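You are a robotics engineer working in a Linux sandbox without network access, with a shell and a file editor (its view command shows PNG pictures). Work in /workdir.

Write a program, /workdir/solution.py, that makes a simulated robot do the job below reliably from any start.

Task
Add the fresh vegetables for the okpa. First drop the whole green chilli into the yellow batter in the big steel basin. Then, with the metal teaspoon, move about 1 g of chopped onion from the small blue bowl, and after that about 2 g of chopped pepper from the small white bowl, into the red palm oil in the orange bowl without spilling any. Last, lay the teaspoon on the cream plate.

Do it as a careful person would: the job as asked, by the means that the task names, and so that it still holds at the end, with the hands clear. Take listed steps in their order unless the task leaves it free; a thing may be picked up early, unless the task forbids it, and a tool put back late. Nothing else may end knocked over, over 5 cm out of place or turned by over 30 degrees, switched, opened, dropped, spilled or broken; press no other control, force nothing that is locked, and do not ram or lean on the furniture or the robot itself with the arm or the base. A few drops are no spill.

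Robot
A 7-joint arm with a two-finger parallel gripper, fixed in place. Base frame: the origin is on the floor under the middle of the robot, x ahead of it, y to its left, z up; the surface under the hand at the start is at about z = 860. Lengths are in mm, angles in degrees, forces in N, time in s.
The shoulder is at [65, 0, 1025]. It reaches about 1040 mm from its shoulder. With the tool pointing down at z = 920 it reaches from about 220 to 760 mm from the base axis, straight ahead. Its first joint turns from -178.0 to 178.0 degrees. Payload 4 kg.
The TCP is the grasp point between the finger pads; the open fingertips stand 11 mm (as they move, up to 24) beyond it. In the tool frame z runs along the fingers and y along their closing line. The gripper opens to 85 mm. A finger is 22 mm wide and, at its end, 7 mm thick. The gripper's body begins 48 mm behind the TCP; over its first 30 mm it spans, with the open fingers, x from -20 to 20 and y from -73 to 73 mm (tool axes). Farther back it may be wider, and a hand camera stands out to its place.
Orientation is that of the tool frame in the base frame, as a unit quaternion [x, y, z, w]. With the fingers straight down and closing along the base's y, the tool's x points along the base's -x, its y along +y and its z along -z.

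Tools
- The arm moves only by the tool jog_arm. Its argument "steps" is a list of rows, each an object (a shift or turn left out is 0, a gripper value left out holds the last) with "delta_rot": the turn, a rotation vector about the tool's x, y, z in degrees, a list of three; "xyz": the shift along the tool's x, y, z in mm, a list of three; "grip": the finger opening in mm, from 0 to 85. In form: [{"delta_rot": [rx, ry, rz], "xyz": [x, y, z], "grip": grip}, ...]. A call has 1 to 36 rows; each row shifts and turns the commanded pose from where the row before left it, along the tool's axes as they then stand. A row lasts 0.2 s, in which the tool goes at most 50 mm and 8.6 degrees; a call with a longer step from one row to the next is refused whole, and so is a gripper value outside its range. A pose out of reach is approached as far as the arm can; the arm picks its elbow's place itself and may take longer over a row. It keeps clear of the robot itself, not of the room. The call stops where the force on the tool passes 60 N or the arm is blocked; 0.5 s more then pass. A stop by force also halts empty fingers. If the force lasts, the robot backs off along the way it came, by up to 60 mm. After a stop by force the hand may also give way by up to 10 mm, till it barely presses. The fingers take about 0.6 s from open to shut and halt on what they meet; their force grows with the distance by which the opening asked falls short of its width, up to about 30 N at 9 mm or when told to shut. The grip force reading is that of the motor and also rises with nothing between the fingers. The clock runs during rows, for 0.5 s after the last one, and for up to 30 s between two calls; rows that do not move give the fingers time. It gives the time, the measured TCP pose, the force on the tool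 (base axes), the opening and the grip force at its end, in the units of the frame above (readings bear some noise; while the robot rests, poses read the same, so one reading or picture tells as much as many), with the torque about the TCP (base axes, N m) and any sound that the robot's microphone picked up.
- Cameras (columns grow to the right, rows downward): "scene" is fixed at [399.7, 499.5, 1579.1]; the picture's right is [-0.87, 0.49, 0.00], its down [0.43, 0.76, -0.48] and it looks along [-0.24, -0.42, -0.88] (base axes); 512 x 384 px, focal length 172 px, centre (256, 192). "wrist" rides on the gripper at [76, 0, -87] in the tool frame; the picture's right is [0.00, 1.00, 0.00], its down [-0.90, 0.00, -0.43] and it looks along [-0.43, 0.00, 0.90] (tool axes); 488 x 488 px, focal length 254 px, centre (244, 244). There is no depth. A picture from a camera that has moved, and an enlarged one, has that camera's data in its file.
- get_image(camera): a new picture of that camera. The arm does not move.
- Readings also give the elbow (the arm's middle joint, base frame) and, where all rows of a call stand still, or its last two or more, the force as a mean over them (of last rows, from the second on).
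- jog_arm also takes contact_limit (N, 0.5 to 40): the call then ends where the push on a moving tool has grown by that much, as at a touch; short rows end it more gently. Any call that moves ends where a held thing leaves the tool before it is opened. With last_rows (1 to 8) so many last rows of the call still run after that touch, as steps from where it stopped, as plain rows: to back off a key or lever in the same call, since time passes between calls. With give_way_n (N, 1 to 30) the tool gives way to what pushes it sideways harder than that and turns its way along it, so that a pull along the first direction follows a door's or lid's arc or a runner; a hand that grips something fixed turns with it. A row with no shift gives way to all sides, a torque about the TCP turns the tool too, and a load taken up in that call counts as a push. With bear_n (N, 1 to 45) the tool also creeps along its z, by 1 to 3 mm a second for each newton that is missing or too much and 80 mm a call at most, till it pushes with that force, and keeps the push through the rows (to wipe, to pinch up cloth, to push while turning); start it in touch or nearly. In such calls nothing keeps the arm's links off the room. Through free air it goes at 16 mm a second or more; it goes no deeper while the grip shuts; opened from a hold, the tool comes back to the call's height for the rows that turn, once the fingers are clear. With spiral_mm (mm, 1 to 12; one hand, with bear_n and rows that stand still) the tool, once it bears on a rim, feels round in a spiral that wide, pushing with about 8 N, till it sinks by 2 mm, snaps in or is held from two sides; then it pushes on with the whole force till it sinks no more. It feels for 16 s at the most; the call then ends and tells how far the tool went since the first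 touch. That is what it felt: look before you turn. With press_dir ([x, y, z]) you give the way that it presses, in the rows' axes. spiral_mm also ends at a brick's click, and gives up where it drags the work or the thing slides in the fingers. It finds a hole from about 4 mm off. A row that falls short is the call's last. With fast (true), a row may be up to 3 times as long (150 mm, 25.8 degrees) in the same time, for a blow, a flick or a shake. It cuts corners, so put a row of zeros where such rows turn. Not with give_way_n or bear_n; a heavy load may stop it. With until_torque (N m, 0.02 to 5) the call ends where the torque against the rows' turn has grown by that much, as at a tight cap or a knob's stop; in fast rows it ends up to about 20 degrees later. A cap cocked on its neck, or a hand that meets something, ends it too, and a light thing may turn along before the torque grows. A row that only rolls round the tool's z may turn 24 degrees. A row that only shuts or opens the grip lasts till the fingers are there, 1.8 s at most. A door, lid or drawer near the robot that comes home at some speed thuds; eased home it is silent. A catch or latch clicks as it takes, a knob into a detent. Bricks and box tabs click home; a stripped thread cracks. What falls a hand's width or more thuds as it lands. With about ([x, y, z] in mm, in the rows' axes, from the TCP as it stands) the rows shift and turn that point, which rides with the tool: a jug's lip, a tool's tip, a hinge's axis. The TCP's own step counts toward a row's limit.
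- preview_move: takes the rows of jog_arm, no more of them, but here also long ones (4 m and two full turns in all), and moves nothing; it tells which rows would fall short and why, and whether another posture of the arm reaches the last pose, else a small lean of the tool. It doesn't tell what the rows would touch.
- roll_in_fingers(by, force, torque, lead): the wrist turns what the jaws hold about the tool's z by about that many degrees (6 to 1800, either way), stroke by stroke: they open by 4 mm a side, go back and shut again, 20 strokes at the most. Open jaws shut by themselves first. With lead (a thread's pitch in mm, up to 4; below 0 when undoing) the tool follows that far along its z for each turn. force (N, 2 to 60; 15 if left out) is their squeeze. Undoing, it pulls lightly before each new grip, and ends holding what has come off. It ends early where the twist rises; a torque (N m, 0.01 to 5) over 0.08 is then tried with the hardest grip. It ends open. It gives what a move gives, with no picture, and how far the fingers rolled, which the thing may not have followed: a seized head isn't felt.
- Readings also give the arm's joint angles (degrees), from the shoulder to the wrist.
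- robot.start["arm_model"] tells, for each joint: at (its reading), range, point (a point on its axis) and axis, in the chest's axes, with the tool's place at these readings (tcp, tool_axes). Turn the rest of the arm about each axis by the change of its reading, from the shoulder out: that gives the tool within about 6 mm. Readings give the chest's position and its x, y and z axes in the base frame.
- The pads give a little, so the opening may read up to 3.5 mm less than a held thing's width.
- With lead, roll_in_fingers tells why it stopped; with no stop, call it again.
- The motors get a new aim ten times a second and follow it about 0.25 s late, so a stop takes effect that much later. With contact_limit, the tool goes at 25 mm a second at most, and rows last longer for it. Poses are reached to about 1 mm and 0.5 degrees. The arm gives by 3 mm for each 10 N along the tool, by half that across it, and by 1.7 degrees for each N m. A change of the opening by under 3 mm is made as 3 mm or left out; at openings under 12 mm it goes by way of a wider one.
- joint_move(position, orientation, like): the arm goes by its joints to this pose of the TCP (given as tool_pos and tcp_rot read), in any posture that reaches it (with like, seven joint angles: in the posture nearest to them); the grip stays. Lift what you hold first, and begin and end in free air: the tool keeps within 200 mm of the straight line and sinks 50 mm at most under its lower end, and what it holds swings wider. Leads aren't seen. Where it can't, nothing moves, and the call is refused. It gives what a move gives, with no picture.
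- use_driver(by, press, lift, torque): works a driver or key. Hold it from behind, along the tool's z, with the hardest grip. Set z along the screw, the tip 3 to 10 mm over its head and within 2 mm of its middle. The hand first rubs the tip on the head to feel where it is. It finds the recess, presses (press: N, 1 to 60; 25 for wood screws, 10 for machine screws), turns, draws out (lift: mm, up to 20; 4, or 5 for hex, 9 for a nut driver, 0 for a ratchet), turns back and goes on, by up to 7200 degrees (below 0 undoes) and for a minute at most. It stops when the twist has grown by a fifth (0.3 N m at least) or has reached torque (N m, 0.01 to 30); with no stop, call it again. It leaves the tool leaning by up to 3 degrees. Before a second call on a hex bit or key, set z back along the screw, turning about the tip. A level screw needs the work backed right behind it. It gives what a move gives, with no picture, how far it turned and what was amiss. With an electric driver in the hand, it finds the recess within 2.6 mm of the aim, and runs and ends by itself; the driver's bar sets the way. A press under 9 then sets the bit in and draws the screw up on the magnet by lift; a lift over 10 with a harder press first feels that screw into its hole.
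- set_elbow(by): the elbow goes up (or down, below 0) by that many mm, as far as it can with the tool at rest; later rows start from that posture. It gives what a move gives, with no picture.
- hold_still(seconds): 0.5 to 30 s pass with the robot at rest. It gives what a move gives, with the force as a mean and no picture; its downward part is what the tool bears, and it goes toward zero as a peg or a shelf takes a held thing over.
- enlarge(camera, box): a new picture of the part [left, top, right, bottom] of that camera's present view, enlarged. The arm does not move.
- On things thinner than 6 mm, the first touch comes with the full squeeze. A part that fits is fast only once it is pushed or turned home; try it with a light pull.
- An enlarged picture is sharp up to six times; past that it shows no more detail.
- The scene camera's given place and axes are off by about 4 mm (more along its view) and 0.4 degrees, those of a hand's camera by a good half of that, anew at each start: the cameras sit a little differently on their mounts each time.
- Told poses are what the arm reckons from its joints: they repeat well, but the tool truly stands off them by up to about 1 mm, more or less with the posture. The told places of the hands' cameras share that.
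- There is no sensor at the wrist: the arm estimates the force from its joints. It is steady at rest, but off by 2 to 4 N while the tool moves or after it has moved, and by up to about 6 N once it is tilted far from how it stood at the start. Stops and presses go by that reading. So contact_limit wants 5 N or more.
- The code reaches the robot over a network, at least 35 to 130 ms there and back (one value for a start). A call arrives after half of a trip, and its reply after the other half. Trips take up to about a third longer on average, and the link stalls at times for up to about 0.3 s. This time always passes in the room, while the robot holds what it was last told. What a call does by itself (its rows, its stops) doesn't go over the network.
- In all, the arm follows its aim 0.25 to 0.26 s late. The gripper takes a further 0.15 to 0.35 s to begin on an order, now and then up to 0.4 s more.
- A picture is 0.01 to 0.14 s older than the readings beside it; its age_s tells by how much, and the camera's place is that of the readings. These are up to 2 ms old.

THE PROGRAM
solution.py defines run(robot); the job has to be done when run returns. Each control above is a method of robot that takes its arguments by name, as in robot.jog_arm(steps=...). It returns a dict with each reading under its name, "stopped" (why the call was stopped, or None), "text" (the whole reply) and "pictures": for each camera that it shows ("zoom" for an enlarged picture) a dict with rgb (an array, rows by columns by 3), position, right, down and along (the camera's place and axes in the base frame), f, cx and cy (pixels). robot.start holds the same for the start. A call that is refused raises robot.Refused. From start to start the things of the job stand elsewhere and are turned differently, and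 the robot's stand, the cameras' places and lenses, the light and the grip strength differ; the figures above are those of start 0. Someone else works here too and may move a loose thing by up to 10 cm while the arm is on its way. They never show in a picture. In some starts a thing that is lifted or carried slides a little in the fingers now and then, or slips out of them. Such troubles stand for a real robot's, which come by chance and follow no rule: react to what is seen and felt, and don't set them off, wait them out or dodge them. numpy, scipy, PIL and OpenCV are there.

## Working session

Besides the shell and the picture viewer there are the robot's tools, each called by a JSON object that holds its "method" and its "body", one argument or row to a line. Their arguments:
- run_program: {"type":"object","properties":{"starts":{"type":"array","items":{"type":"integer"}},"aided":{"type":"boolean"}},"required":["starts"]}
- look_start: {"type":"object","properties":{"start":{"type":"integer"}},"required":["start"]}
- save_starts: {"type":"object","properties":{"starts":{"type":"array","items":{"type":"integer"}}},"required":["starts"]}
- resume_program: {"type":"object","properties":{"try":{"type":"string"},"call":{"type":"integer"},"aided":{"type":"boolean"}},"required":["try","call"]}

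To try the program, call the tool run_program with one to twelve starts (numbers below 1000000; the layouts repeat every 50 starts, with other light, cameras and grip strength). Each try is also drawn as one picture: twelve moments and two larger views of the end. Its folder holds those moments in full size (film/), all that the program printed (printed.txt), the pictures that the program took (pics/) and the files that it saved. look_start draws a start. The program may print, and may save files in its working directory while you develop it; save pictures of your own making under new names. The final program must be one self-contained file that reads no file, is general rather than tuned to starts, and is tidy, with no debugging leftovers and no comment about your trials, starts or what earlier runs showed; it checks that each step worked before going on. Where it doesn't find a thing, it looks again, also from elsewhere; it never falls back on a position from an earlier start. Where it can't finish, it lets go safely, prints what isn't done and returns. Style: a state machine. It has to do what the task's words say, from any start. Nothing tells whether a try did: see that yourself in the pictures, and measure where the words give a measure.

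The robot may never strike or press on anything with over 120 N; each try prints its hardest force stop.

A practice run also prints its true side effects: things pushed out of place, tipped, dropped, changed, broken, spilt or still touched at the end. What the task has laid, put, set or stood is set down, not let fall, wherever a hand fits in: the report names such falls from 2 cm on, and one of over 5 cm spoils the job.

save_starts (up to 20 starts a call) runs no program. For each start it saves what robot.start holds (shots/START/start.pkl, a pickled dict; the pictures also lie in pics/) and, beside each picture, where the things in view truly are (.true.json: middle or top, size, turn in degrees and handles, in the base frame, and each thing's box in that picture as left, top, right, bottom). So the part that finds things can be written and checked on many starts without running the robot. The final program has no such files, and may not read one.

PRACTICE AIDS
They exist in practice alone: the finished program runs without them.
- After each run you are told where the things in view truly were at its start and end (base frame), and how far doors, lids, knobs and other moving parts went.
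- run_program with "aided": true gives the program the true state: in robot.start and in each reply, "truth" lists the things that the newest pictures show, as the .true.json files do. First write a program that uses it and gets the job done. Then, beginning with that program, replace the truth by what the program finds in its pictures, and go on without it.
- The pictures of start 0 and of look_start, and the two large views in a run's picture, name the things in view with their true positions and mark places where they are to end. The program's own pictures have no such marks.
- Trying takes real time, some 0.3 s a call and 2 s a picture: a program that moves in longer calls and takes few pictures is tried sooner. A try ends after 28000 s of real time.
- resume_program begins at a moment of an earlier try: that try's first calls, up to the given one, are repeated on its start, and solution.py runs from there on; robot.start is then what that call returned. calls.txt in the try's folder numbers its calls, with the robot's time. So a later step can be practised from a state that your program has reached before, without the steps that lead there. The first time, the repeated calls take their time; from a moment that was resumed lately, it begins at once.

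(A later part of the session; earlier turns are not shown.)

View /workdir/dev/m.png

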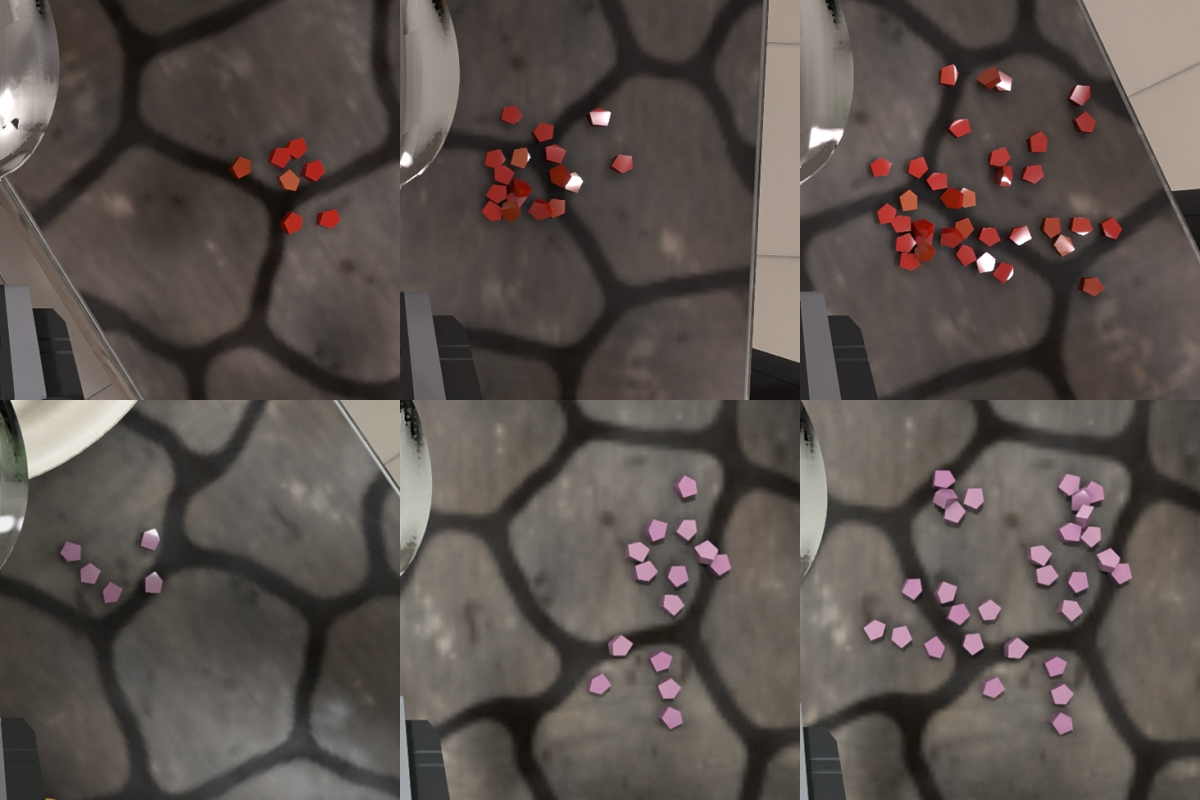

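```bash
cd /workdir && ls && ls src dev runs && wc -l src/* && cat dev/build.sh && cat src/a_geometry.py src/b_things.py
```

```text
dev
pics
runs
shots
solution.py
src
start0
dev:
base.py
build.sh
c1.py
c2.py
c3.py
cnt.py
e5.py
exp1.py
exp2.py
exp3.py
exp4.py
g1.py
h1.py
h10.py
h2.py
h3.py
h4.py
h5.py
h6.py
h7.py
h8.py
h9.py
hooks.py
kin.py
lib.py
load.py
m.png
m2.png
mont.py
ov0.png
ov1.png
ov2.png
overview.py
p1.py
p2.py
p3.py
p4.py
p5.py
p6.py
rect.py
t1.py
t2.py
t3.py
t4.py
t5.py
t6.py
t7.py
t8.py
trace.py
v1.py
v2.py
v3.py

runs:
002_start1
004_start0
005_start0
006_start0
007_start0
008_start0
009_start0
010_start0
011_start0
011_start4
011_start9
012_start0
012_start4
012_start9
013_start0
013_start1
013_start2
013_start3
013_start5
013_start6
013_start7
013_start8
014_start0
014_start1
014_start4
014_start5
014_start6
015_start0
016_start2
017_start2
017_start3
017_start7
017_start9
018_start2
018_start3
019_start1
019_start13
019_start17
019_start18
019_start19
019_start21
019_start24
019_start26
019_start27
019_start3
019_start30
019_start8
020_start1
021_start13
021_start17
021_start18
021_start19
021_start24
021_start27
021_start3
021_start30
021_start8
022_start24
023_start3
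024_start1
024_start4
025_start1
025_start4
025_start5

src:
a_geometry.py
b_things.py
c_vision.py
d_counter.py
f_arm.py
g_finder.py
h_job.py
   94 src/a_geometry.py
   45 src/b_things.py
  310 src/c_vision.py
    7 src/d_counter.py
  200 src/f_arm.py
  110 src/g_finder.py
  307 src/h_job.py
 1073 total
#!/bin/bash
cd /workdir; cat src/[a-z]_*.py "$@" > solution.py; python -c "compile(open('solution.py').read(),'s','exec')" && wc -l solution.py
import base64
from collections import Counter, namedtuple
from enum import Enum

import cv2
import numpy as np
from scipy.optimize import minimize
from scipy.spatial.transform import Rotation

TABLE = 860.0
UP = np.array([0.0, 0.0, 1.0])
TCP = np.zeros(3)


# ---------------------------------------------------------------- geometry

def heading(yaw):
    """Level unit vector(s) at a yaw in degrees."""
    yaw = np.radians(yaw)
    return np.stack([np.cos(yaw), np.sin(yaw), np.zeros_like(yaw)], -1)


def bearing(vector):
    return np.degrees(np.arctan2(vector[..., 1], vector[..., 0]))


def wrap(angle):
    return (angle + 180) % 360 - 180


def ramp(x, low, high):
    return np.clip((x - low) / (high - low), 0, 1)


def above(place, height):
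    """The point that lies height over the table at a place."""
    return np.array([place[0], place[1], TABLE + height])


def apart(a, b):
    return np.hypot(a[..., 0] - b[..., 0], a[..., 1] - b[..., 1])


def circle(radius, height, count):
    return radius * heading(np.arange(count) * 360 / count) + height * UP


def lattice(*axes):
    """Every combination of the values on the axes, one a row."""
    return np.stack(np.meshgrid(*axes, indexing="ij"), -1).reshape(-1, len(axes)).astype(float)


def turn(yaw, pitch=0.0, roll=0.0):
    angles = np.stack(np.broadcast_arrays(yaw, pitch, roll), -1)
    return Rotation.from_euler("ZYX", angles, degrees=True).as_matrix()


class Pose(namedtuple("Pose", "p yaw lean roll")):
    """A tool pose. The camera's side faces yaw, and lean tips the fingers that way."""

    @property
    def axes(self):
        return turn(self.yaw, -self.lean, 180 + self.roll)

    def point(self, local):
        return self.p + self.axes @ local

    def raised(self, by):
        return self._replace(p=self.p + by * UP)


def placing(local, world, yaw, lean=0.0, roll=0.0):
    """The pose that brings a point of the tool's frame to a point of the room."""
    return Pose(world - Pose(TCP, yaw, lean, roll).point(local), yaw, lean, roll)


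def tipped(local, world, yaw, lean, toward, angle):
    """As placing, with the fingers tipped by a further angle toward a bearing."""
    more = angle * heading(toward - yaw)
    return placing(local, world, yaw, lean + more[0], more[1])


def sweep(start, poses, pivot, mm, deg):
    """Places and axes of the tool in steps along the poses, the pivot going straight."""
    marks = [np.r_[pose.point(pivot), pose[1:]] for pose in (start, *poses)]
    steps = []
    for a, b in zip(marks, marks[1:]):
        shift, angle = np.linalg.norm((b - a)[:3]), np.linalg.norm((b - a)[3:])
        travel = shift + np.radians(angle) * np.linalg.norm(pivot)
        count = int(max(shift / mm, angle / deg, travel / 48)) + 1
        steps.append(np.linspace(a, b, count + 1)[1:])
    steps = np.vstack(steps)
    axes = turn(steps[:, 3], -steps[:, 4], 180 + steps[:, 5])
    return steps[:, :3] - axes @ pivot, axes


# ---------------------------------------------------------------- the things

Tint = namedtuple("Tint", "hue spread saturation")
YELLOW, ORANGE, RED = Tint(47, 12, 0.5), Tint(38, 13, 0.45), Tint(2, 20, 0.4)
BLUE, PURPLE, GREEN = Tint(212, 22, 0.35), Tint(305, 45, 0.13), Tint(105, 35, 0.35)
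PINK = Tint(315, 35, 0.25)
PALE = None

# wall: radius and height of the inner wall from floor to rim; fill: those of the contents.
Dish = namedtuple("Dish", "name wall wall_tint fill fill_tint")
SMALL_WALL = ((30, 3.5), (39.5, 10), (44, 16), (50.5, 30), (57, 49))
BASIN = Dish("steel basin", ((105, 3), (138, 92), (150, 100)), YELLOW, (110, 45), YELLOW)
BLUE_BOWL = Dish("blue bowl", SMALL_WALL, BLUE, (38, 15), PURPLE)
WHITE_BOWL = Dish("white bowl", SMALL_WALL, PALE, (38, 15), RED)
OIL_BOWL = Dish("orange bowl", ((28, 3), (62, 28), (93, 67)), ORANGE, (40, 15), RED)
PLATE = Dish("cream plate", ((55, 3.5), (75, 22), (100, 38)), PALE, (55, 4), PALE)
DISHES = (BASIN, BLUE_BOWL, WHITE_BOWL, OIL_BOWL, PLATE)

CHILLI_HEIGHT = 7.0

# The teaspoon at rest: place along it, half width and height of its edge.
SPOON_EDGE = np.array([
    (-70, 0, 1.5), (-69, 2.8, 1.5), (-67.5, 3.9, 1.5), (-65, 4.6, 1.5), (-50, 4.3, 2.5),
    (-30, 3.75, 5.5), (-10, 2.85, 9), (10, 2.1, 12.5), (17, 2.05, 13.2), (21, 2.4, 13),
    (25.1, 3.4, 12.5), (26.1, 5.6, 12.3), (27.1, 7.25, 12.2), (29.2, 9.2, 12), (32.3, 11.15, 11.6),
    (35.3, 12.5, 11.2), (39.4, 13.75, 10.7), (43.5, 14.3, 10.2), (47.6, 14.35, 9.6),
    (51.7, 13.85, 9.1), (55.8, 12.7, 8.6), (59.8, 11.25, 8.1), (63.9, 9.3, 7.5), (67, 7.05, 7.2),
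    (69, 5, 6.8), (70.1, 3.5, 6.6), (70.3, 0, 6.5)])
SPOON_TIP = np.array([70.3, 0, 6.5])
SPOON_HOLLOW = np.array([47.0, 0, 9])
SPOON_HANDLE = np.array([(-67.0, 0, 1), (-52, 0, 1.5), (-36, 0, 4), (10, 0, 11)])


def spoon_outline(step):
    """Points round the spoon's edge, closest together at its ends, and the edge's way at each."""
    pieces = np.linalg.norm(np.diff(SPOON_EDGE, axis=0), axis=1)
    length = np.r_[0, np.cumsum(pieces * np.interp(SPOON_EDGE[1:, 0], (-65, -50, 17, 25, 67, 70),
                                                   (2, 0.3, 0.3, 1, 1, 1.5)))]
    at = np.arange(step / 3, length[-1], step)
    here, ahead = (np.stack([np.interp(at + d, length, column) for column in SPOON_EDGE.T], -1)
                   for d in (0, 0.3))
    way = (ahead - here) / np.linalg.norm(ahead - here, axis=1, keepdims=True)
    return np.vstack([here, here * (1, -1, 1)]), np.vstack([way, way * (1, -1, 1)])
```

```bash
cd /workdir && cat src/c_vision.py src/d_counter.py
```

```text
# ---------------------------------------------------------------- seeing

CAMERA = np.array([76.0, 0, -87])
Mount = namedtuple("Mount", "place axes")


def edge_tensor(rgb):
    """Each pixel's edge direction as a vector at twice its angle, of length 1 if it is clear."""
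    image = cv2.GaussianBlur(np.sqrt(rgb.astype(np.float32) + 6), (0, 0), 0.8)
    image -= 0.5 * cv2.GaussianBlur(image, (0, 0), 4)
    gx, gy = (cv2.Sobel(image, -1, *order) / 8 for order in ((1, 0), (0, 1)))
    xx, yy, xy = (gx * gx).mean(-1), (gy * gy).mean(-1), (gx * gy).mean(-1)
    weight = np.sqrt((xx + yy) / (xx + yy + 0.03)) / (xx + yy + 0.003)
    return np.dstack([yy - xx, -2 * xy]) * weight[..., None]


class View:
    """A picture with its camera's geometry. That of the wrist camera follows from the tool's
    pose and the camera's mount, and the hand hides the foot of its picture."""

    def __init__(self, picture, pose=None, mount=None):
        self.rgb = np.ascontiguousarray(picture["rgb"])
        self.f = picture["f"]
        self.centre = np.array([picture["cx"], picture["cy"]])
        self.size = np.array(self.rgb.shape[1::-1], float)
        self.pose = pose
        if pose is None:
            self.eye = np.array(picture["position"], float)
            self.axes = np.array([picture[key] for key in ("right", "down", "along")], float)
        else:
            self.eye, self.axes = pose.point(mount.place), mount.axes @ pose.axes.T
            self.size[1] = min(self.size[1], self.centre[1] + 0.1 * self.f)
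        smooth = cv2.GaussianBlur(self.rgb.astype(np.float32), (0, 0), 0.7)
        self.hsv = cv2.cvtColor(smooth, cv2.COLOR_RGB2HSV)
        self.tensors = {}

    def pixels(self, points):
        local = (points - self.eye) @ self.axes.T
        return self.centre + self.f * local[..., :2] / np.maximum(local[..., 2:], 1e-3)

    def rays(self, pixels):
        rays = np.c_[pixels - self.centre, np.full(len(pixels), self.f)] @ self.axes
        return rays / np.linalg.norm(rays, axis=1, keepdims=True)

    def sees(self, points):
        pixels = self.pixels(points)
        return np.all((pixels > 1) & (pixels < self.size - 1), -1)

    def scale(self, point):
        """Pixels to the mm at a point."""
        return self.f / np.linalg.norm(point - self.eye)

    def sample(self, image, points):
        grid = (self.pixels(points) - 0.5).astype(np.float32)
        return np.concatenate([cv2.remap(image, grid[i:i + 30000], None, cv2.INTER_LINEAR)
                               for i in range(0, len(grid), 30000)])

    def tinted(self, tint):
        hue, saturation, value = np.moveaxis(self.hsv, -1, 0)
        return (ramp(abs(wrap(hue - tint.hue)), 1.3 * tint.spread, 0.7 * tint.spread)
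                * ramp(saturation, tint.saturation - 0.07, tint.saturation + 0.07)
                * ramp(value, 15, 35))

    def edges(self, points, ways, blur):
        """How well an edge runs through each point along its way, from -1 to 1."""
        blur = max(0.7, round(blur, 1))
        if blur not in self.tensors:
            self.tensors[blur] = cv2.GaussianBlur(edge_tensor(self.rgb), (0, 0), blur)
        way = self.pixels(points + ways) - self.pixels(points)
        dx, dy = way[..., 0], way[..., 1]
        tensor = self.sample(self.tensors[blur], points)
        return ((tensor[..., 0] * (dx * dx - dy * dy) + tensor[..., 1] * 2 * dx * dy)
                / (dx * dx + dy * dy + 1e-9))


def climb(score, start, steps):
    """The nearby parameters at which score, which takes them in rows, is highest."""
    simplex = start + np.vstack([0 * np.array(steps), np.diag(steps)])
    best = minimize(lambda q: -score(q[None])[0], start, method="Nelder-Mead",
                    options=dict(initial_simplex=simplex, xatol=0.03, fatol=1e-4))
    return best.x, -best.fun


def fit_mount(picture, pose):
    """The wrist camera's place and axes on the tool, by the faces of the wide open fingers."""
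    view = View(picture)
    corners = np.array([(11, 44.4, -26), (11, 44.4, 8.3), (11, 49.3, 8.3), (11, 49.3, -26)])
    sides = np.roll(corners, -1, 0) - corners
    points = np.vstack([corners + part * sides for part in np.linspace(0.15, 0.85, 8)])
    ways = np.tile(np.sign(sides), (8, 1))
    points, ways = (np.vstack([part, part * (1, -1, 1)]) for part in (points, ways))

    def score(q, blur):
        seen = view.eye + (points - q[:, None]) @ pose.axes.T
        return view.edges(seen, ways @ pose.axes.T, blur).mean(1)

    span = np.arange(-6, 6.1, 0.6)
    tries = CAMERA + lattice(span, span, 1.5 * span)
    place, quality = climb(lambda q: score(q, 0.7), tries[np.argmax(score(tries, 1))], (0.5,) * 3)
    return Mount(place if quality > 0.5 else CAMERA, view.axes @ pose.axes)


def dish_likeness(view, dish, places):
    """How much the colours at each place look like the dish, and how much of it is in view."""
    (rim, top), (fill, level) = dish.wall[-1], dish.fill
    radii, heights = np.array(dish.wall).T
    side = 0.86 * rim
    rings = (circle(side, np.interp(side, radii, heights), 16),
             np.vstack([circle(0.75 * fill, level, 10), circle(0.35 * fill, level, 4)]),
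             circle(rim + 12, top, 16))
    rings = [places[:, None] + ring for ring in rings]
    seen = [view.sees(ring) for ring in rings]
    value = np.ascontiguousarray(view.hsv[..., 2])
    ground = np.where(seen[2], view.sample(value, rings[2]), np.inf)
    ground = np.sort(ground, 1)[np.arange(len(places)), seen[2].sum(1) // 3][:, None]

    def share(tint, k):
        if tint is PALE:
            dull = ramp(view.hsv[..., 1], 0.42, 0.3)
            match = ramp(view.sample(value, rings[k]) / (ground + 3), 1.25, 1.8) \
                * view.sample(dull, rings[k])
        else:
            match = view.sample(view.tinted(tint), rings[k])
        return (match * seen[k]).sum(1) / np.maximum(seen[k].sum(1), 1)

    likeness = (share(dish.wall_tint, 0) * np.sqrt(share(dish.fill_tint, 1))
                * (1 - share(dish.wall_tint, 2)))
    return likeness, np.min([part.mean(1) for part in seen], 0)


def dish_places(views, dish, places, count=1):
    """The places that look most like the dish in all the views together, with their scores."""
    total, weight = np.zeros(len(places)), np.full(len(places), 0.1)
    for view in views:
        near = view.sees(places + 20 * UP)
        if near.any():
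            likeness, seen = dish_likeness(view, dish, places[near])
            total[near] += likeness * seen ** 2
            weight[near] += seen ** 2
    score, found = total / weight, []
    for _ in range(count):
        best = np.argmax(score)
        found.append((places[best], score[best]))
        score = np.where(apart(places, places[best]) < 100, 0, score)
    return found


def fit_rim(view, dish, place):
    """The dish's place from the edge of its rim, and how well that edge shows."""
    rim, top = dish.wall[-1]
    spokes = circle(1, 0, 120)
    spokes = spokes[view.sees(place + top * UP + rim * spokes)]
    if len(spokes) < 50:
        return place, 0.0
    ways = np.cross(UP, spokes)

    def score(q, blur):
        points = (place + top * UP + (q * (1, 1, 0))[:, None]
                  + (rim + np.clip(q[:, 2], -2.5, 2.5))[:, None, None] * spokes)
        return view.edges(points, ways, blur * view.scale(place)).mean(1)

    span = np.linspace(-0.3, 0.3, 25) * rim
    tries = lattice(span, span, (-1.5, 1))
    q = tries[np.argmax(score(tries, rim / 57))]
    q, quality = climb(lambda q: score(q, 0.5), q, (1, 1, 1))
    return place + q * (1, 1, 0), quality


def find_dish(views, dish, places):
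    """The dish's place by its colours and its rim, and how well the rim shows."""
    fits = [(likeness, *fit_rim(view, dish, place))
            for place, likeness in dish_places(views, dish, places, 2) for view in views]
    return max(fits, key=lambda fit: fit[0] + fit[2])[1:]


def find_chillies(view):
    """Each green patch of the chilli's shape, as (misfit, place, yaw)."""
    mask = (view.tinted(GREEN) > 0.3).astype(np.uint8)
    mask = cv2.morphologyEx(mask, cv2.MORPH_CLOSE, np.ones((3, 3)))
    count, labels, stats, _ = cv2.connectedComponentsWithStats(mask)
    found = []
    for label in range(1, count):
        if stats[label, cv2.CC_STAT_AREA] < 12:
            continue
        rays = view.rays(np.argwhere(labels == label)[:, ::-1] + 0.5)
        if rays[:, 2].max() > -0.3:
            continue
        points = view.eye + rays * (TABLE + CHILLI_HEIGHT - view.eye[2]) / rays[:, 2:]
        spread, axes = np.linalg.eigh(np.cov(points[:, :2].T))
        width, length = 3.5 * np.sqrt(np.maximum(spread, 1e-3))
        hue = np.median(view.hsv[labels == label, 0])
        misfit = np.linalg.norm([np.log(length / 61) / 0.35, np.log(width / 16) / 0.7,
                                 (hue - 99) / 25])
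        if misfit < 1:
            found.append((misfit, above(points.mean(0), 0), bearing(axes[:, 1])))
    return found


def spoon_score(view, outline, origins, axes, blur):
    """How well the spoon's outline shows, for each of its poses."""
    points, ways = (np.einsum("nij,kj->nki", axes, part) for part in outline)
    return view.edges(origins[:, None] + points, ways, blur * view.scale(origins[0])).mean(1)


def spoon_guesses(view, places, count):
    """Places and yaws, in the area of the given places, where the spoon may lie."""
    places = places[view.sees(places)]
    if not len(places):
        return []
    cell = 2.0
    xs, ys = (np.arange(low - 80, high + 80, cell)
              for low, high in zip(places.min(0)[:2], places.max(0)[:2]))
    ground = lattice(xs, ys, [TABLE + 9]).reshape(len(xs), len(ys), 3)
    plan, seen = view.sample(view.rgb, ground), view.sees(ground)
    light = np.log(plan.min(-1).astype(np.float32) + 20)
    shine = np.clip(light - cv2.GaussianBlur(light, (0, 0), 9), -0.3, 0.3)
    layers = np.dstack([cv2.GaussianBlur(edge_tensor(plan), (0, 0), 0.7), shine])
    layers = cv2.split(layers * cv2.erode(seen.astype(np.float32), np.ones((7, 7)))[..., None])
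    points, ways = spoon_outline(2)
    flanks = points + 7 * np.sign(points) * (0, 1, 0)
    best, yaws = np.full(seen.shape, -1.0), np.zeros(seen.shape)
    for yaw in np.arange(0, 360, 5.0):
        edge, flank, middle = (tuple(np.rint(p @ turn(yaw).T / cell + 40).astype(int).T[:2])
                               for p in (points, flanks, points * (1, 0.4, 1)))
        twice = heading(2 * (90 - yaw - bearing(ways)))
        stamp = np.zeros((81, 81, 3), np.float32)
        np.add.at(stamp, edge, twice)
        np.add.at(stamp, flank, -0.5 * twice)
        np.add.at(stamp, middle, (0, 0, 0.5))
        score = sum(cv2.filter2D(layer, -1, part) for layer, part in zip(layers, cv2.split(stamp)))
        yaws[score > best] = yaw
        best = np.maximum(best, score)
    guesses = []
    for _ in range(count):
        at = np.unravel_index(np.argmax(best), best.shape)
        guesses.append((above(ground[at], 0), yaws[at]))
        best[apart(ground, ground[at]) < 15] = -1
    return guesses


def fit_spoon(view, place, yaw, span=4.0):
    """The lying spoon's place and yaw near a guess, and how well its outline shows."""
    outline = spoon_outline(2)

    def score(q, blur):
        return spoon_score(view, outline, place + q * (1, 1, 0), turn(yaw + q[:, 2]), blur)

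    shifts = np.linspace(-span, span, 9)
    tries = lattice(shifts, shifts, np.arange(-5, 5.1, 1.25))
    q = tries[np.argmax(score(tries, span / 6))]
    q, quality = climb(lambda q: score(q, 0.3), q, (0.7, 0.7, 0.7))
    return place + q * (1, 1, 0), yaw + q[2], quality


def find_spoons(view, places):
    """Each metal spoon that may lie at one of the places, as (misfit, place, yaw)."""
    found = []
    for guess in spoon_guesses(view, places, 4):
        place, yaw, quality = fit_spoon(view, *guess)
        spine = place + (SPOON_EDGE * (1, 0, 1)) @ turn(yaw).T
        plastic = view.sample(view.tinted(PINK), spine[None]).mean() > 0.5
        if quality > 0.48 and not plastic:
            found.append((1 - quality, place, yaw))
    return found


class Hold:
    """How the spoon sits in the fingers: the place of its hollow in the tool's frame, the
    tool's lean at which it lies level, and its skew. Rows of these give many holds at once."""

    def __init__(self, values):
        self.values = np.asarray(values, float)
        self.hollow, self.lean, skew = self.values[..., :3], *self.values.T[3:]
        self.axes = np.swapaxes(turn(0, -self.lean, 180), -1, -2) @ turn(skew)
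        self.tip = self.point(SPOON_TIP)

    def point(self, local):
        return self.hollow + self.axes @ (local - SPOON_HOLLOW)

    @property
    def pinch(self):
        """Where the handle passes between the pads, in the tool's frame."""
        back, front = self.point(SPOON_HANDLE[2]), self.point(SPOON_HANDLE[3])
        return back + (front - back) * back[..., :1] / (back - front)[..., :1]


def fit_hold(view, hold, reach):
    """The hold within reach mm of an earlier one, and how well the spoon's outline shows."""
    outline = spoon_outline(1.5)

    def score(q, blur):
        holds = Hold(q)
        origins = view.pose.p + holds.point(TCP) @ view.pose.axes.T
        side, depth = holds.pinch.T[1:]
        change = (((q - hold.values) / (3, 6, 4, 3, 6)) ** 2).sum(1)
        doubt = ((side / 2) ** 2 + ((depth - 15) / 7) ** 4 + (q[:, 4] / 8) ** 2
                 + 2 * change / (1 + change))
        return spoon_score(view, outline, origins, view.pose.axes @ holds.axes, blur) - doubt / 50

    x, y, z, lean, _ = hold.values
    tries = lattice(x + np.arange(-reach, reach + 1, 1.5), y + np.arange(-3, 4, 1.5),
                    z + np.arange(-reach, reach + 1, 3), lean + np.arange(-reach, reach + 1, 3))
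    tries = np.c_[tries, -np.degrees(tries[:, 1] / tries[:, 0])]
    tries = tries[abs(Hold(tries).pinch[:, 2] - 14) < 10]
    tries = [hold.values, *tries[np.argsort(-score(tries, 0.8))[:3]]]
    fits = [climb(lambda q: score(q, 0.3), q, (0.7, 0.7, 2, 2, 1)) for q in tries]
    q, quality = max(fits, key=lambda fit: fit[1])
    return Hold(q), quality


class PieceCounter:
    stub = 6

    def count(self, view, hold):
        return self.stub
```

```bash
cd /workdir && cat src/f_arm.py src/g_finder.py
```

```text
# ---------------------------------------------------------------- the arm

class Trouble(Exception):
    """A step did not go as it should."""


FINGERTIP = np.array([0.0, 0, 24])
UPPER_ARM, FOREARM, WRIST_TO_TCP = 420.8, 314.4, 309.4

# Balls (x, y, z, radius in the tool's frame) that cover fingers, gripper, camera and wrist.
HAND = np.array(
    [(x, y, 17, 7) for x in (-5, 5) for y in (-6, 6)]
    + [(0, side * y, z, r) for side in (-1, 1)
       for y, z, r in ((8, 0, 13), (18, -22, 18), (35, -50, 22), (42, -75, 24))]
    + [(0, 0, -70, 30), (0, 0, -110, 45), (-52, 0, -105, 22), (82, 0, -100, 25),
       (55, 0, -125, 15), (65, 28, -165, 25), (65, -28, -165, 25), (0, 0, -170, 48),
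       (0, 0, -240, 48), (0, 0, -310, 55)], float)


class Arm:
    """Moves the tool through poses and takes pictures. Yaw is kept unwrapped, like joint 7."""

    def __init__(self, robot):
        self.robot = robot
        start = robot.start
        self.shoulder = np.array(start["arm_model"]["point"][0]) * (1, 1, 0) \
            + start["chest position"]
        self.lens = start["pictures"]["wrist"]
        self.read(start, self.azimuth(np.array(start["tool_pos"])) + start["joint angles"][6])
        self.mount = fit_mount(self.lens, self.pose)

    def read(self, reply, yaw_near):
        yaw, pitch, roll = Rotation.from_quat(reply["tcp_rot"]).as_euler("ZYX", degrees=True)
        self.pose = Pose(np.array(reply["tool_pos"], float), yaw_near + wrap(yaw - yaw_near),
                         -pitch, wrap(roll - 180))
        self.width = reply["grip_width"]

    def azimuth(self, place):
        return bearing(place - self.shoulder)

    def radius(self, place):
        return apart(place, self.shoulder)

    def yaw_at(self, place, yaw):
        """The yaw unwrapped so that joint 7 can give it at a place."""
        return self.azimuth(place) + wrap(yaw - self.azimuth(place))

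    def rows(self, places, axes):
        """The rows of jog_arm that lead from here through the given places and axes."""
        places, axes = np.vstack([self.pose.p, places]), np.vstack([[self.pose.axes], axes])
        shifts = np.einsum("nji,nj->ni", axes[:-1], np.diff(places, axis=0))
        turns = Rotation.from_matrix(axes[:-1].transpose(0, 2, 1) @ axes[1:]).as_rotvec(True)
        return [{"xyz": s.tolist(), "delta_rot": t.tolist()} for s, t in zip(shifts, turns)]

    def reaches(self, poses):
        rows = self.rows([pose.p for pose in poses], [pose.axes for pose in poses])
        try:
            return "would fall short" not in self.robot.preview_move(steps=rows[:36])
        except self.robot.Refused:
            return True

    def move(self, *poses, pivot=TCP, mm=40, deg=8, **limits):
        places, axes = sweep(self.pose, poses, pivot, mm, deg)
        yaws = np.unwrap(np.r_[self.pose.yaw, bearing(axes[:, :, 0])], period=360)
        for part in np.array_split(np.arange(len(places)), -(-len(places) // 36)):
            reply = self.robot.jog_arm(steps=self.rows(places[part], axes[part]), **limits)
            self.read(reply, (yaws[part[0]] + yaws[part[-1] + 1]) / 2)
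            if reply["stopped"]:
                raise Trouble(reply["stopped"])
            if np.linalg.norm(self.pose.p - places[part[-1]]) > 12:
                raise Trouble("the arm fell short of its aim")

    def grip(self, opening):
        self.read(self.robot.jog_arm(steps=[{"grip": opening}] * 2), self.pose.yaw)

    def straighten(self):
        """Bring the elbow upright, from where every joint has room both ways."""
        azimuth = self.azimuth(self.pose.p)
        twist = 90 * np.sign(self.pose.yaw - azimuth)
        goal = Pose(above(self.shoulder + 380 * heading(azimuth), 330), azimuth + twist, 0, 0)
        try:
            self.read(self.robot.joint_move(
                position=goal.p.tolist(),
                orientation=Rotation.from_matrix(goal.axes).as_quat().tolist(),
                like=[float(x) for x in (azimuth, 10, 0, 70, 0, 100, twist)]), goal.yaw)
        except self.robot.Refused:
            self.move(goal)

    def way_to(self, goal):
        """Poses that lead to the goal on an arc round the shoulder."""
        a, b = (np.r_[self.azimuth(pose.p), self.radius(pose.p), pose.p[2], pose[1:]]
                for pose in (self.pose, goal))
        marks = np.linspace(a, b, int(max(abs(b[0] - a[0]) / 15, abs(b[3] - a[3]) / 45)) + 2)[1:]
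        return [Pose(self.shoulder * (1, 1, 0) + radius * heading(azimuth) + z * UP, *angles)
                for azimuth, radius, z, *angles in marks]

    def reach_margin(self, places, axes):
        """Roughly how many degrees the joints have to spare along a path."""
        wrist = places - WRIST_TO_TCP * axes[:, :, 2] - self.shoulder
        span = np.linalg.norm(wrist, axis=1, keepdims=True)
        out = wrist / span
        up = UP - out * out[:, 2:]
        up /= np.linalg.norm(up, axis=1, keepdims=True)
        foot = (span ** 2 + UPPER_ARM ** 2 - FOREARM ** 2) / (2 * span)
        forearm = wrist - out * foot - up * np.sqrt(np.maximum(UPPER_ARM ** 2 - foot ** 2, 0))
        elbow = (span[:, 0] ** 2 - UPPER_ARM ** 2 - FOREARM ** 2) / (2 * UPPER_ARM * FOREARM)
        bend = (forearm * axes[:, :, 2]).sum(1) / np.linalg.norm(forearm, axis=1)
        elbow, bend = np.degrees(np.arccos(np.clip([elbow, bend], -1, 1)))
        return np.min([(730 - span[:, 0]) / 2, 145 - elbow, 117 - bend,
                       (apart(wrist, TCP) - 120) / 4])

    def look(self, at=None, half=40):
        """A wrist picture, enlarged to half mm round a point if one is given."""
        if at is None:
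            reply = self.robot.get_image(camera="wrist")
            return View(reply["pictures"]["wrist"], self.pose, self.mount)
        local = self.mount.axes @ ((at - self.pose.p) @ self.pose.axes - self.mount.place)
        size = np.array(self.lens["rgb"].shape[1::-1])
        half = int(np.clip(half * self.lens["f"] / local[2], 42, size.min() // 2))
        middle = (self.lens["cx"], self.lens["cy"]) + self.lens["f"] * local[:2] / local[2]
        u, v = (int(x) for x in np.clip(middle, half, size - half))
        reply = self.robot.enlarge(camera="wrist", box=[u - half, v - half, u + half, v + half])
        return View(reply["pictures"]["zoom"], self.pose, self.mount)

    def look_from_room(self):
        return View(self.robot.get_image(camera="scene")["pictures"]["scene"])


class Planner:
    """Picks, among ways of doing a step, one that the arm reaches and that touches nothing."""

    def __init__(self, arm):
        self.arm = arm
        self.dishes = {}
        self.carry(None)

    def carry(self, hold):
        """Reckon with a spoon in the hand, or with none."""
        self.hold, self.balls = hold, HAND
        if hold is not None:
            self.balls = np.vstack([HAND, [(*hold.point(at), 4) for at in SPOON_HANDLE]])

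    def gap(self, places, axes, target=None):
        """The least room that the hand has along a path, in mm."""
        centres = places[:, None] + np.einsum("nij,kj->nki", axes, self.balls[:, :3])
        height, size = centres[..., 2] - TABLE, self.balls[:, 3]
        gaps = [(height - size - 45)[:, self.balls[:, 2] < -90].min()]
        if target is not None:
            # Tall things stand further back, so the hand stays on this side of its work.
            beyond = self.arm.radius(centres) + size - self.arm.radius(target)
            gaps.append((130 + 0.4 * height - beyond).min())
        for dish, place in self.dishes.items():
            section = np.stack([apart(centres, place), height], -1)
            wall = np.array(dish.wall, float)
            for a, b in zip(wall, wall[1:]):
                along = np.clip((section - a) @ (b - a) / ((b - a) @ (b - a)), 0, 1)
                off = np.linalg.norm(section - a - along[..., None] * (b - a), axis=-1)
                gaps.append((off - size).min())
        return min(gaps)

    def choose(self, options, target=None, pivot=TCP):
        """The best of the (cost, poses) options, the way to the first pose included."""
        arm, queue = self.arm, [(cost, False, k) for k, (cost, _) in enumerate(options)]
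        while queue:
            queue.sort(reverse=True)
            cost, weighed, k = queue.pop()
            poses = options[k][1]
            way = arm.way_to(poses[0])
            if weighed:
                if arm.reaches(way + poses[1:]):
                    return poses
                continue
            work, way = sweep(poses[0], poses, pivot, 8, 4), sweep(arm.pose, way, TCP, 25, 8)
            reach, gap = arm.reach_margin(*work), self.gap(*work, target)
            if min(reach, gap) > 0:
                cost += (max(5 - reach, 0) + max(8 - gap, 0)
                         + max(2 - arm.reach_margin(*way), 0) + max(10 - self.gap(*way), 0))
                queue.append((cost, True, k))
        raise Trouble("no clear way was found")

    def go(self, pose, mm=40):
        self.arm.move(*self.arm.way_to(pose), mm=mm)

    def face(self, place, distance, yaws=None):
        """Bring the wrist camera to that distance from a place, as nearly over it as it goes."""
        arm = self.arm
        azimuth = arm.azimuth(place)
        twist = arm.pose.yaw - arm.azimuth(arm.pose.p)
        lean, angles = 12, (-24, -12, 0, 8, 16, 24, 32, 40)
        if self.hold is not None:
            lean, angles = self.hold.lean + 12, (0, 8)
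        if yaws is None:
            yaws = azimuth + np.arange(-150, 151, 30)
        sight = np.array([-0.21, 0, 0.98])
        options = [(abs(yaw - azimuth - twist) / 60 + abs(angle) / 8 + 40 * (1 - part),
                    [tipped(CAMERA + part * distance * sight, place, yaw, lean, azimuth, angle)])
                   for yaw in yaws for angle in angles for part in (1, 0.9, 0.8)]
        self.go(self.choose(options)[0])


# ---------------------------------------------------------------- finding things

CLEAR_RIM, CLEAR_SPOON, CLEAR_HOLD = 0.6, 0.55, 0.4


class Finder:
    """Keeps track of where things are, and seeks them when they are not there."""

    def __init__(self, arm, planner):
        self.arm, self.planner = arm, planner
        span = np.arange(-1140, 1141, 12)
        table = lattice(span, span, [TABLE])
        self.table = table[(arm.radius(table) > 150) & (arm.radius(table) < 1020)]
        room = arm.look_from_room()
        self.middle = np.median([arm.azimuth(dish_places([room], dish, self.table)[0][0])
                                 for dish in DISHES])
        self.views = []
        self.chilli_place = self.spoon_place = None

    def near(self, place, distance):
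        return self.table[apart(self.table, place) < distance]

    def views_of(self, places, distance):
        """Pictures from over those of the places that the arm gets to."""
        arm, views = self.arm, []
        twist = 90 * np.sign(arm.pose.yaw - arm.azimuth(arm.pose.p))
        for place in places:
            try:
                self.planner.face(place, distance, [arm.azimuth(place) + twist])
            except Trouble:
                continue
            views.append(arm.look())
        return views

    def survey(self, offset=0):
        """Go over the whole table and note where the dishes stand."""
        arm = self.arm
        stops = self.middle + offset + np.array([-48, -16, 16, 48])
        if arm.azimuth(arm.pose.p) > self.middle:
            stops = stops[::-1]
        self.views = self.views_of([above(arm.shoulder + (520 + 4 * offset) * heading(stop), 0)
                                    for stop in stops], 470)
        self.views.append(arm.look_from_room())
        for dish in DISHES:
            self.planner.dishes[dish] = find_dish(self.views, dish, self.table)[0]
        return self.views

    def outlooks(self, place):
        """Sets of pictures, from ever further afield, in which to seek a thing last seen there."""
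        if place is None:
            yield self.views
        else:
            side = 90 * heading(self.arm.azimuth(place) + 90)
            yield self.views_of([place - side, place + side], 400)
        yield self.survey()
        yield self.survey(16)

    def guesses(self, found):
        """The few best of the finds, one to a place, that the arm can get at."""
        kept = []
        for misfit, place, yaw in sorted(found, key=lambda find: find[0]):
            if self.arm.radius(place) < 900 and all(apart(place, at) > 30 for at, _ in kept):
                kept.append((place, yaw))
        return kept[:3]

    def dish_is_there(self, dish, view):
        """Whether the picture shows the dish about where it stood; its place is then updated."""
        place, quality = fit_rim(view, dish, self.planner.dishes[dish])
        if quality > CLEAR_RIM:
            self.planner.dishes[dish] = place
        return quality > CLEAR_RIM

    def seek_dish(self, dish):
        for views in self.outlooks(self.planner.dishes[dish]):
            place, quality = find_dish(views + [self.arm.look_from_room()], dish, self.table)
            if quality > CLEAR_RIM:
                self.planner.dishes[dish] = place
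                return
        raise Trouble(f"the {dish.name} was not found")

    def chilli(self):
        """The chilli's place and yaw, seen from close by."""
        for views in self.outlooks(self.chilli_place):
            for guess, yaw in self.guesses(sum((find_chillies(view) for view in views), [])):
                along = self.arm.yaw_at(guess, yaw), self.arm.yaw_at(guess, yaw + 180)
                self.planner.face(guess, 280, along)
                found = [find for find in find_chillies(self.arm.look()) if find[0] < 0.7]
                for place, yaw in self.guesses(found):
                    self.chilli_place = place
                    return place, yaw
        raise Trouble("the chilli was not found")

    def spoon(self):
        """The metal spoon's place and yaw, seen from close by."""
        arm = self.arm
        within = self.table[arm.radius(self.table) < 760]
        for views in self.outlooks(self.spoon_place):
            for guess, yaw in self.guesses(sum((find_spoons(view, within) for view in views), [])):
                yaw = arm.yaw_at(guess, yaw)
                self.planner.face(guess, 240, [yaw])
                place, yaw, quality = fit_spoon(arm.look(guess, 90), guess, yaw, 10)
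                if quality > CLEAR_SPOON:
                    self.spoon_place = place
                    return place, yaw
                if self.spoon_place is None:
                    self.spoon_place = guess
                    return self.spoon()
        raise Trouble("the teaspoon was not found")
```

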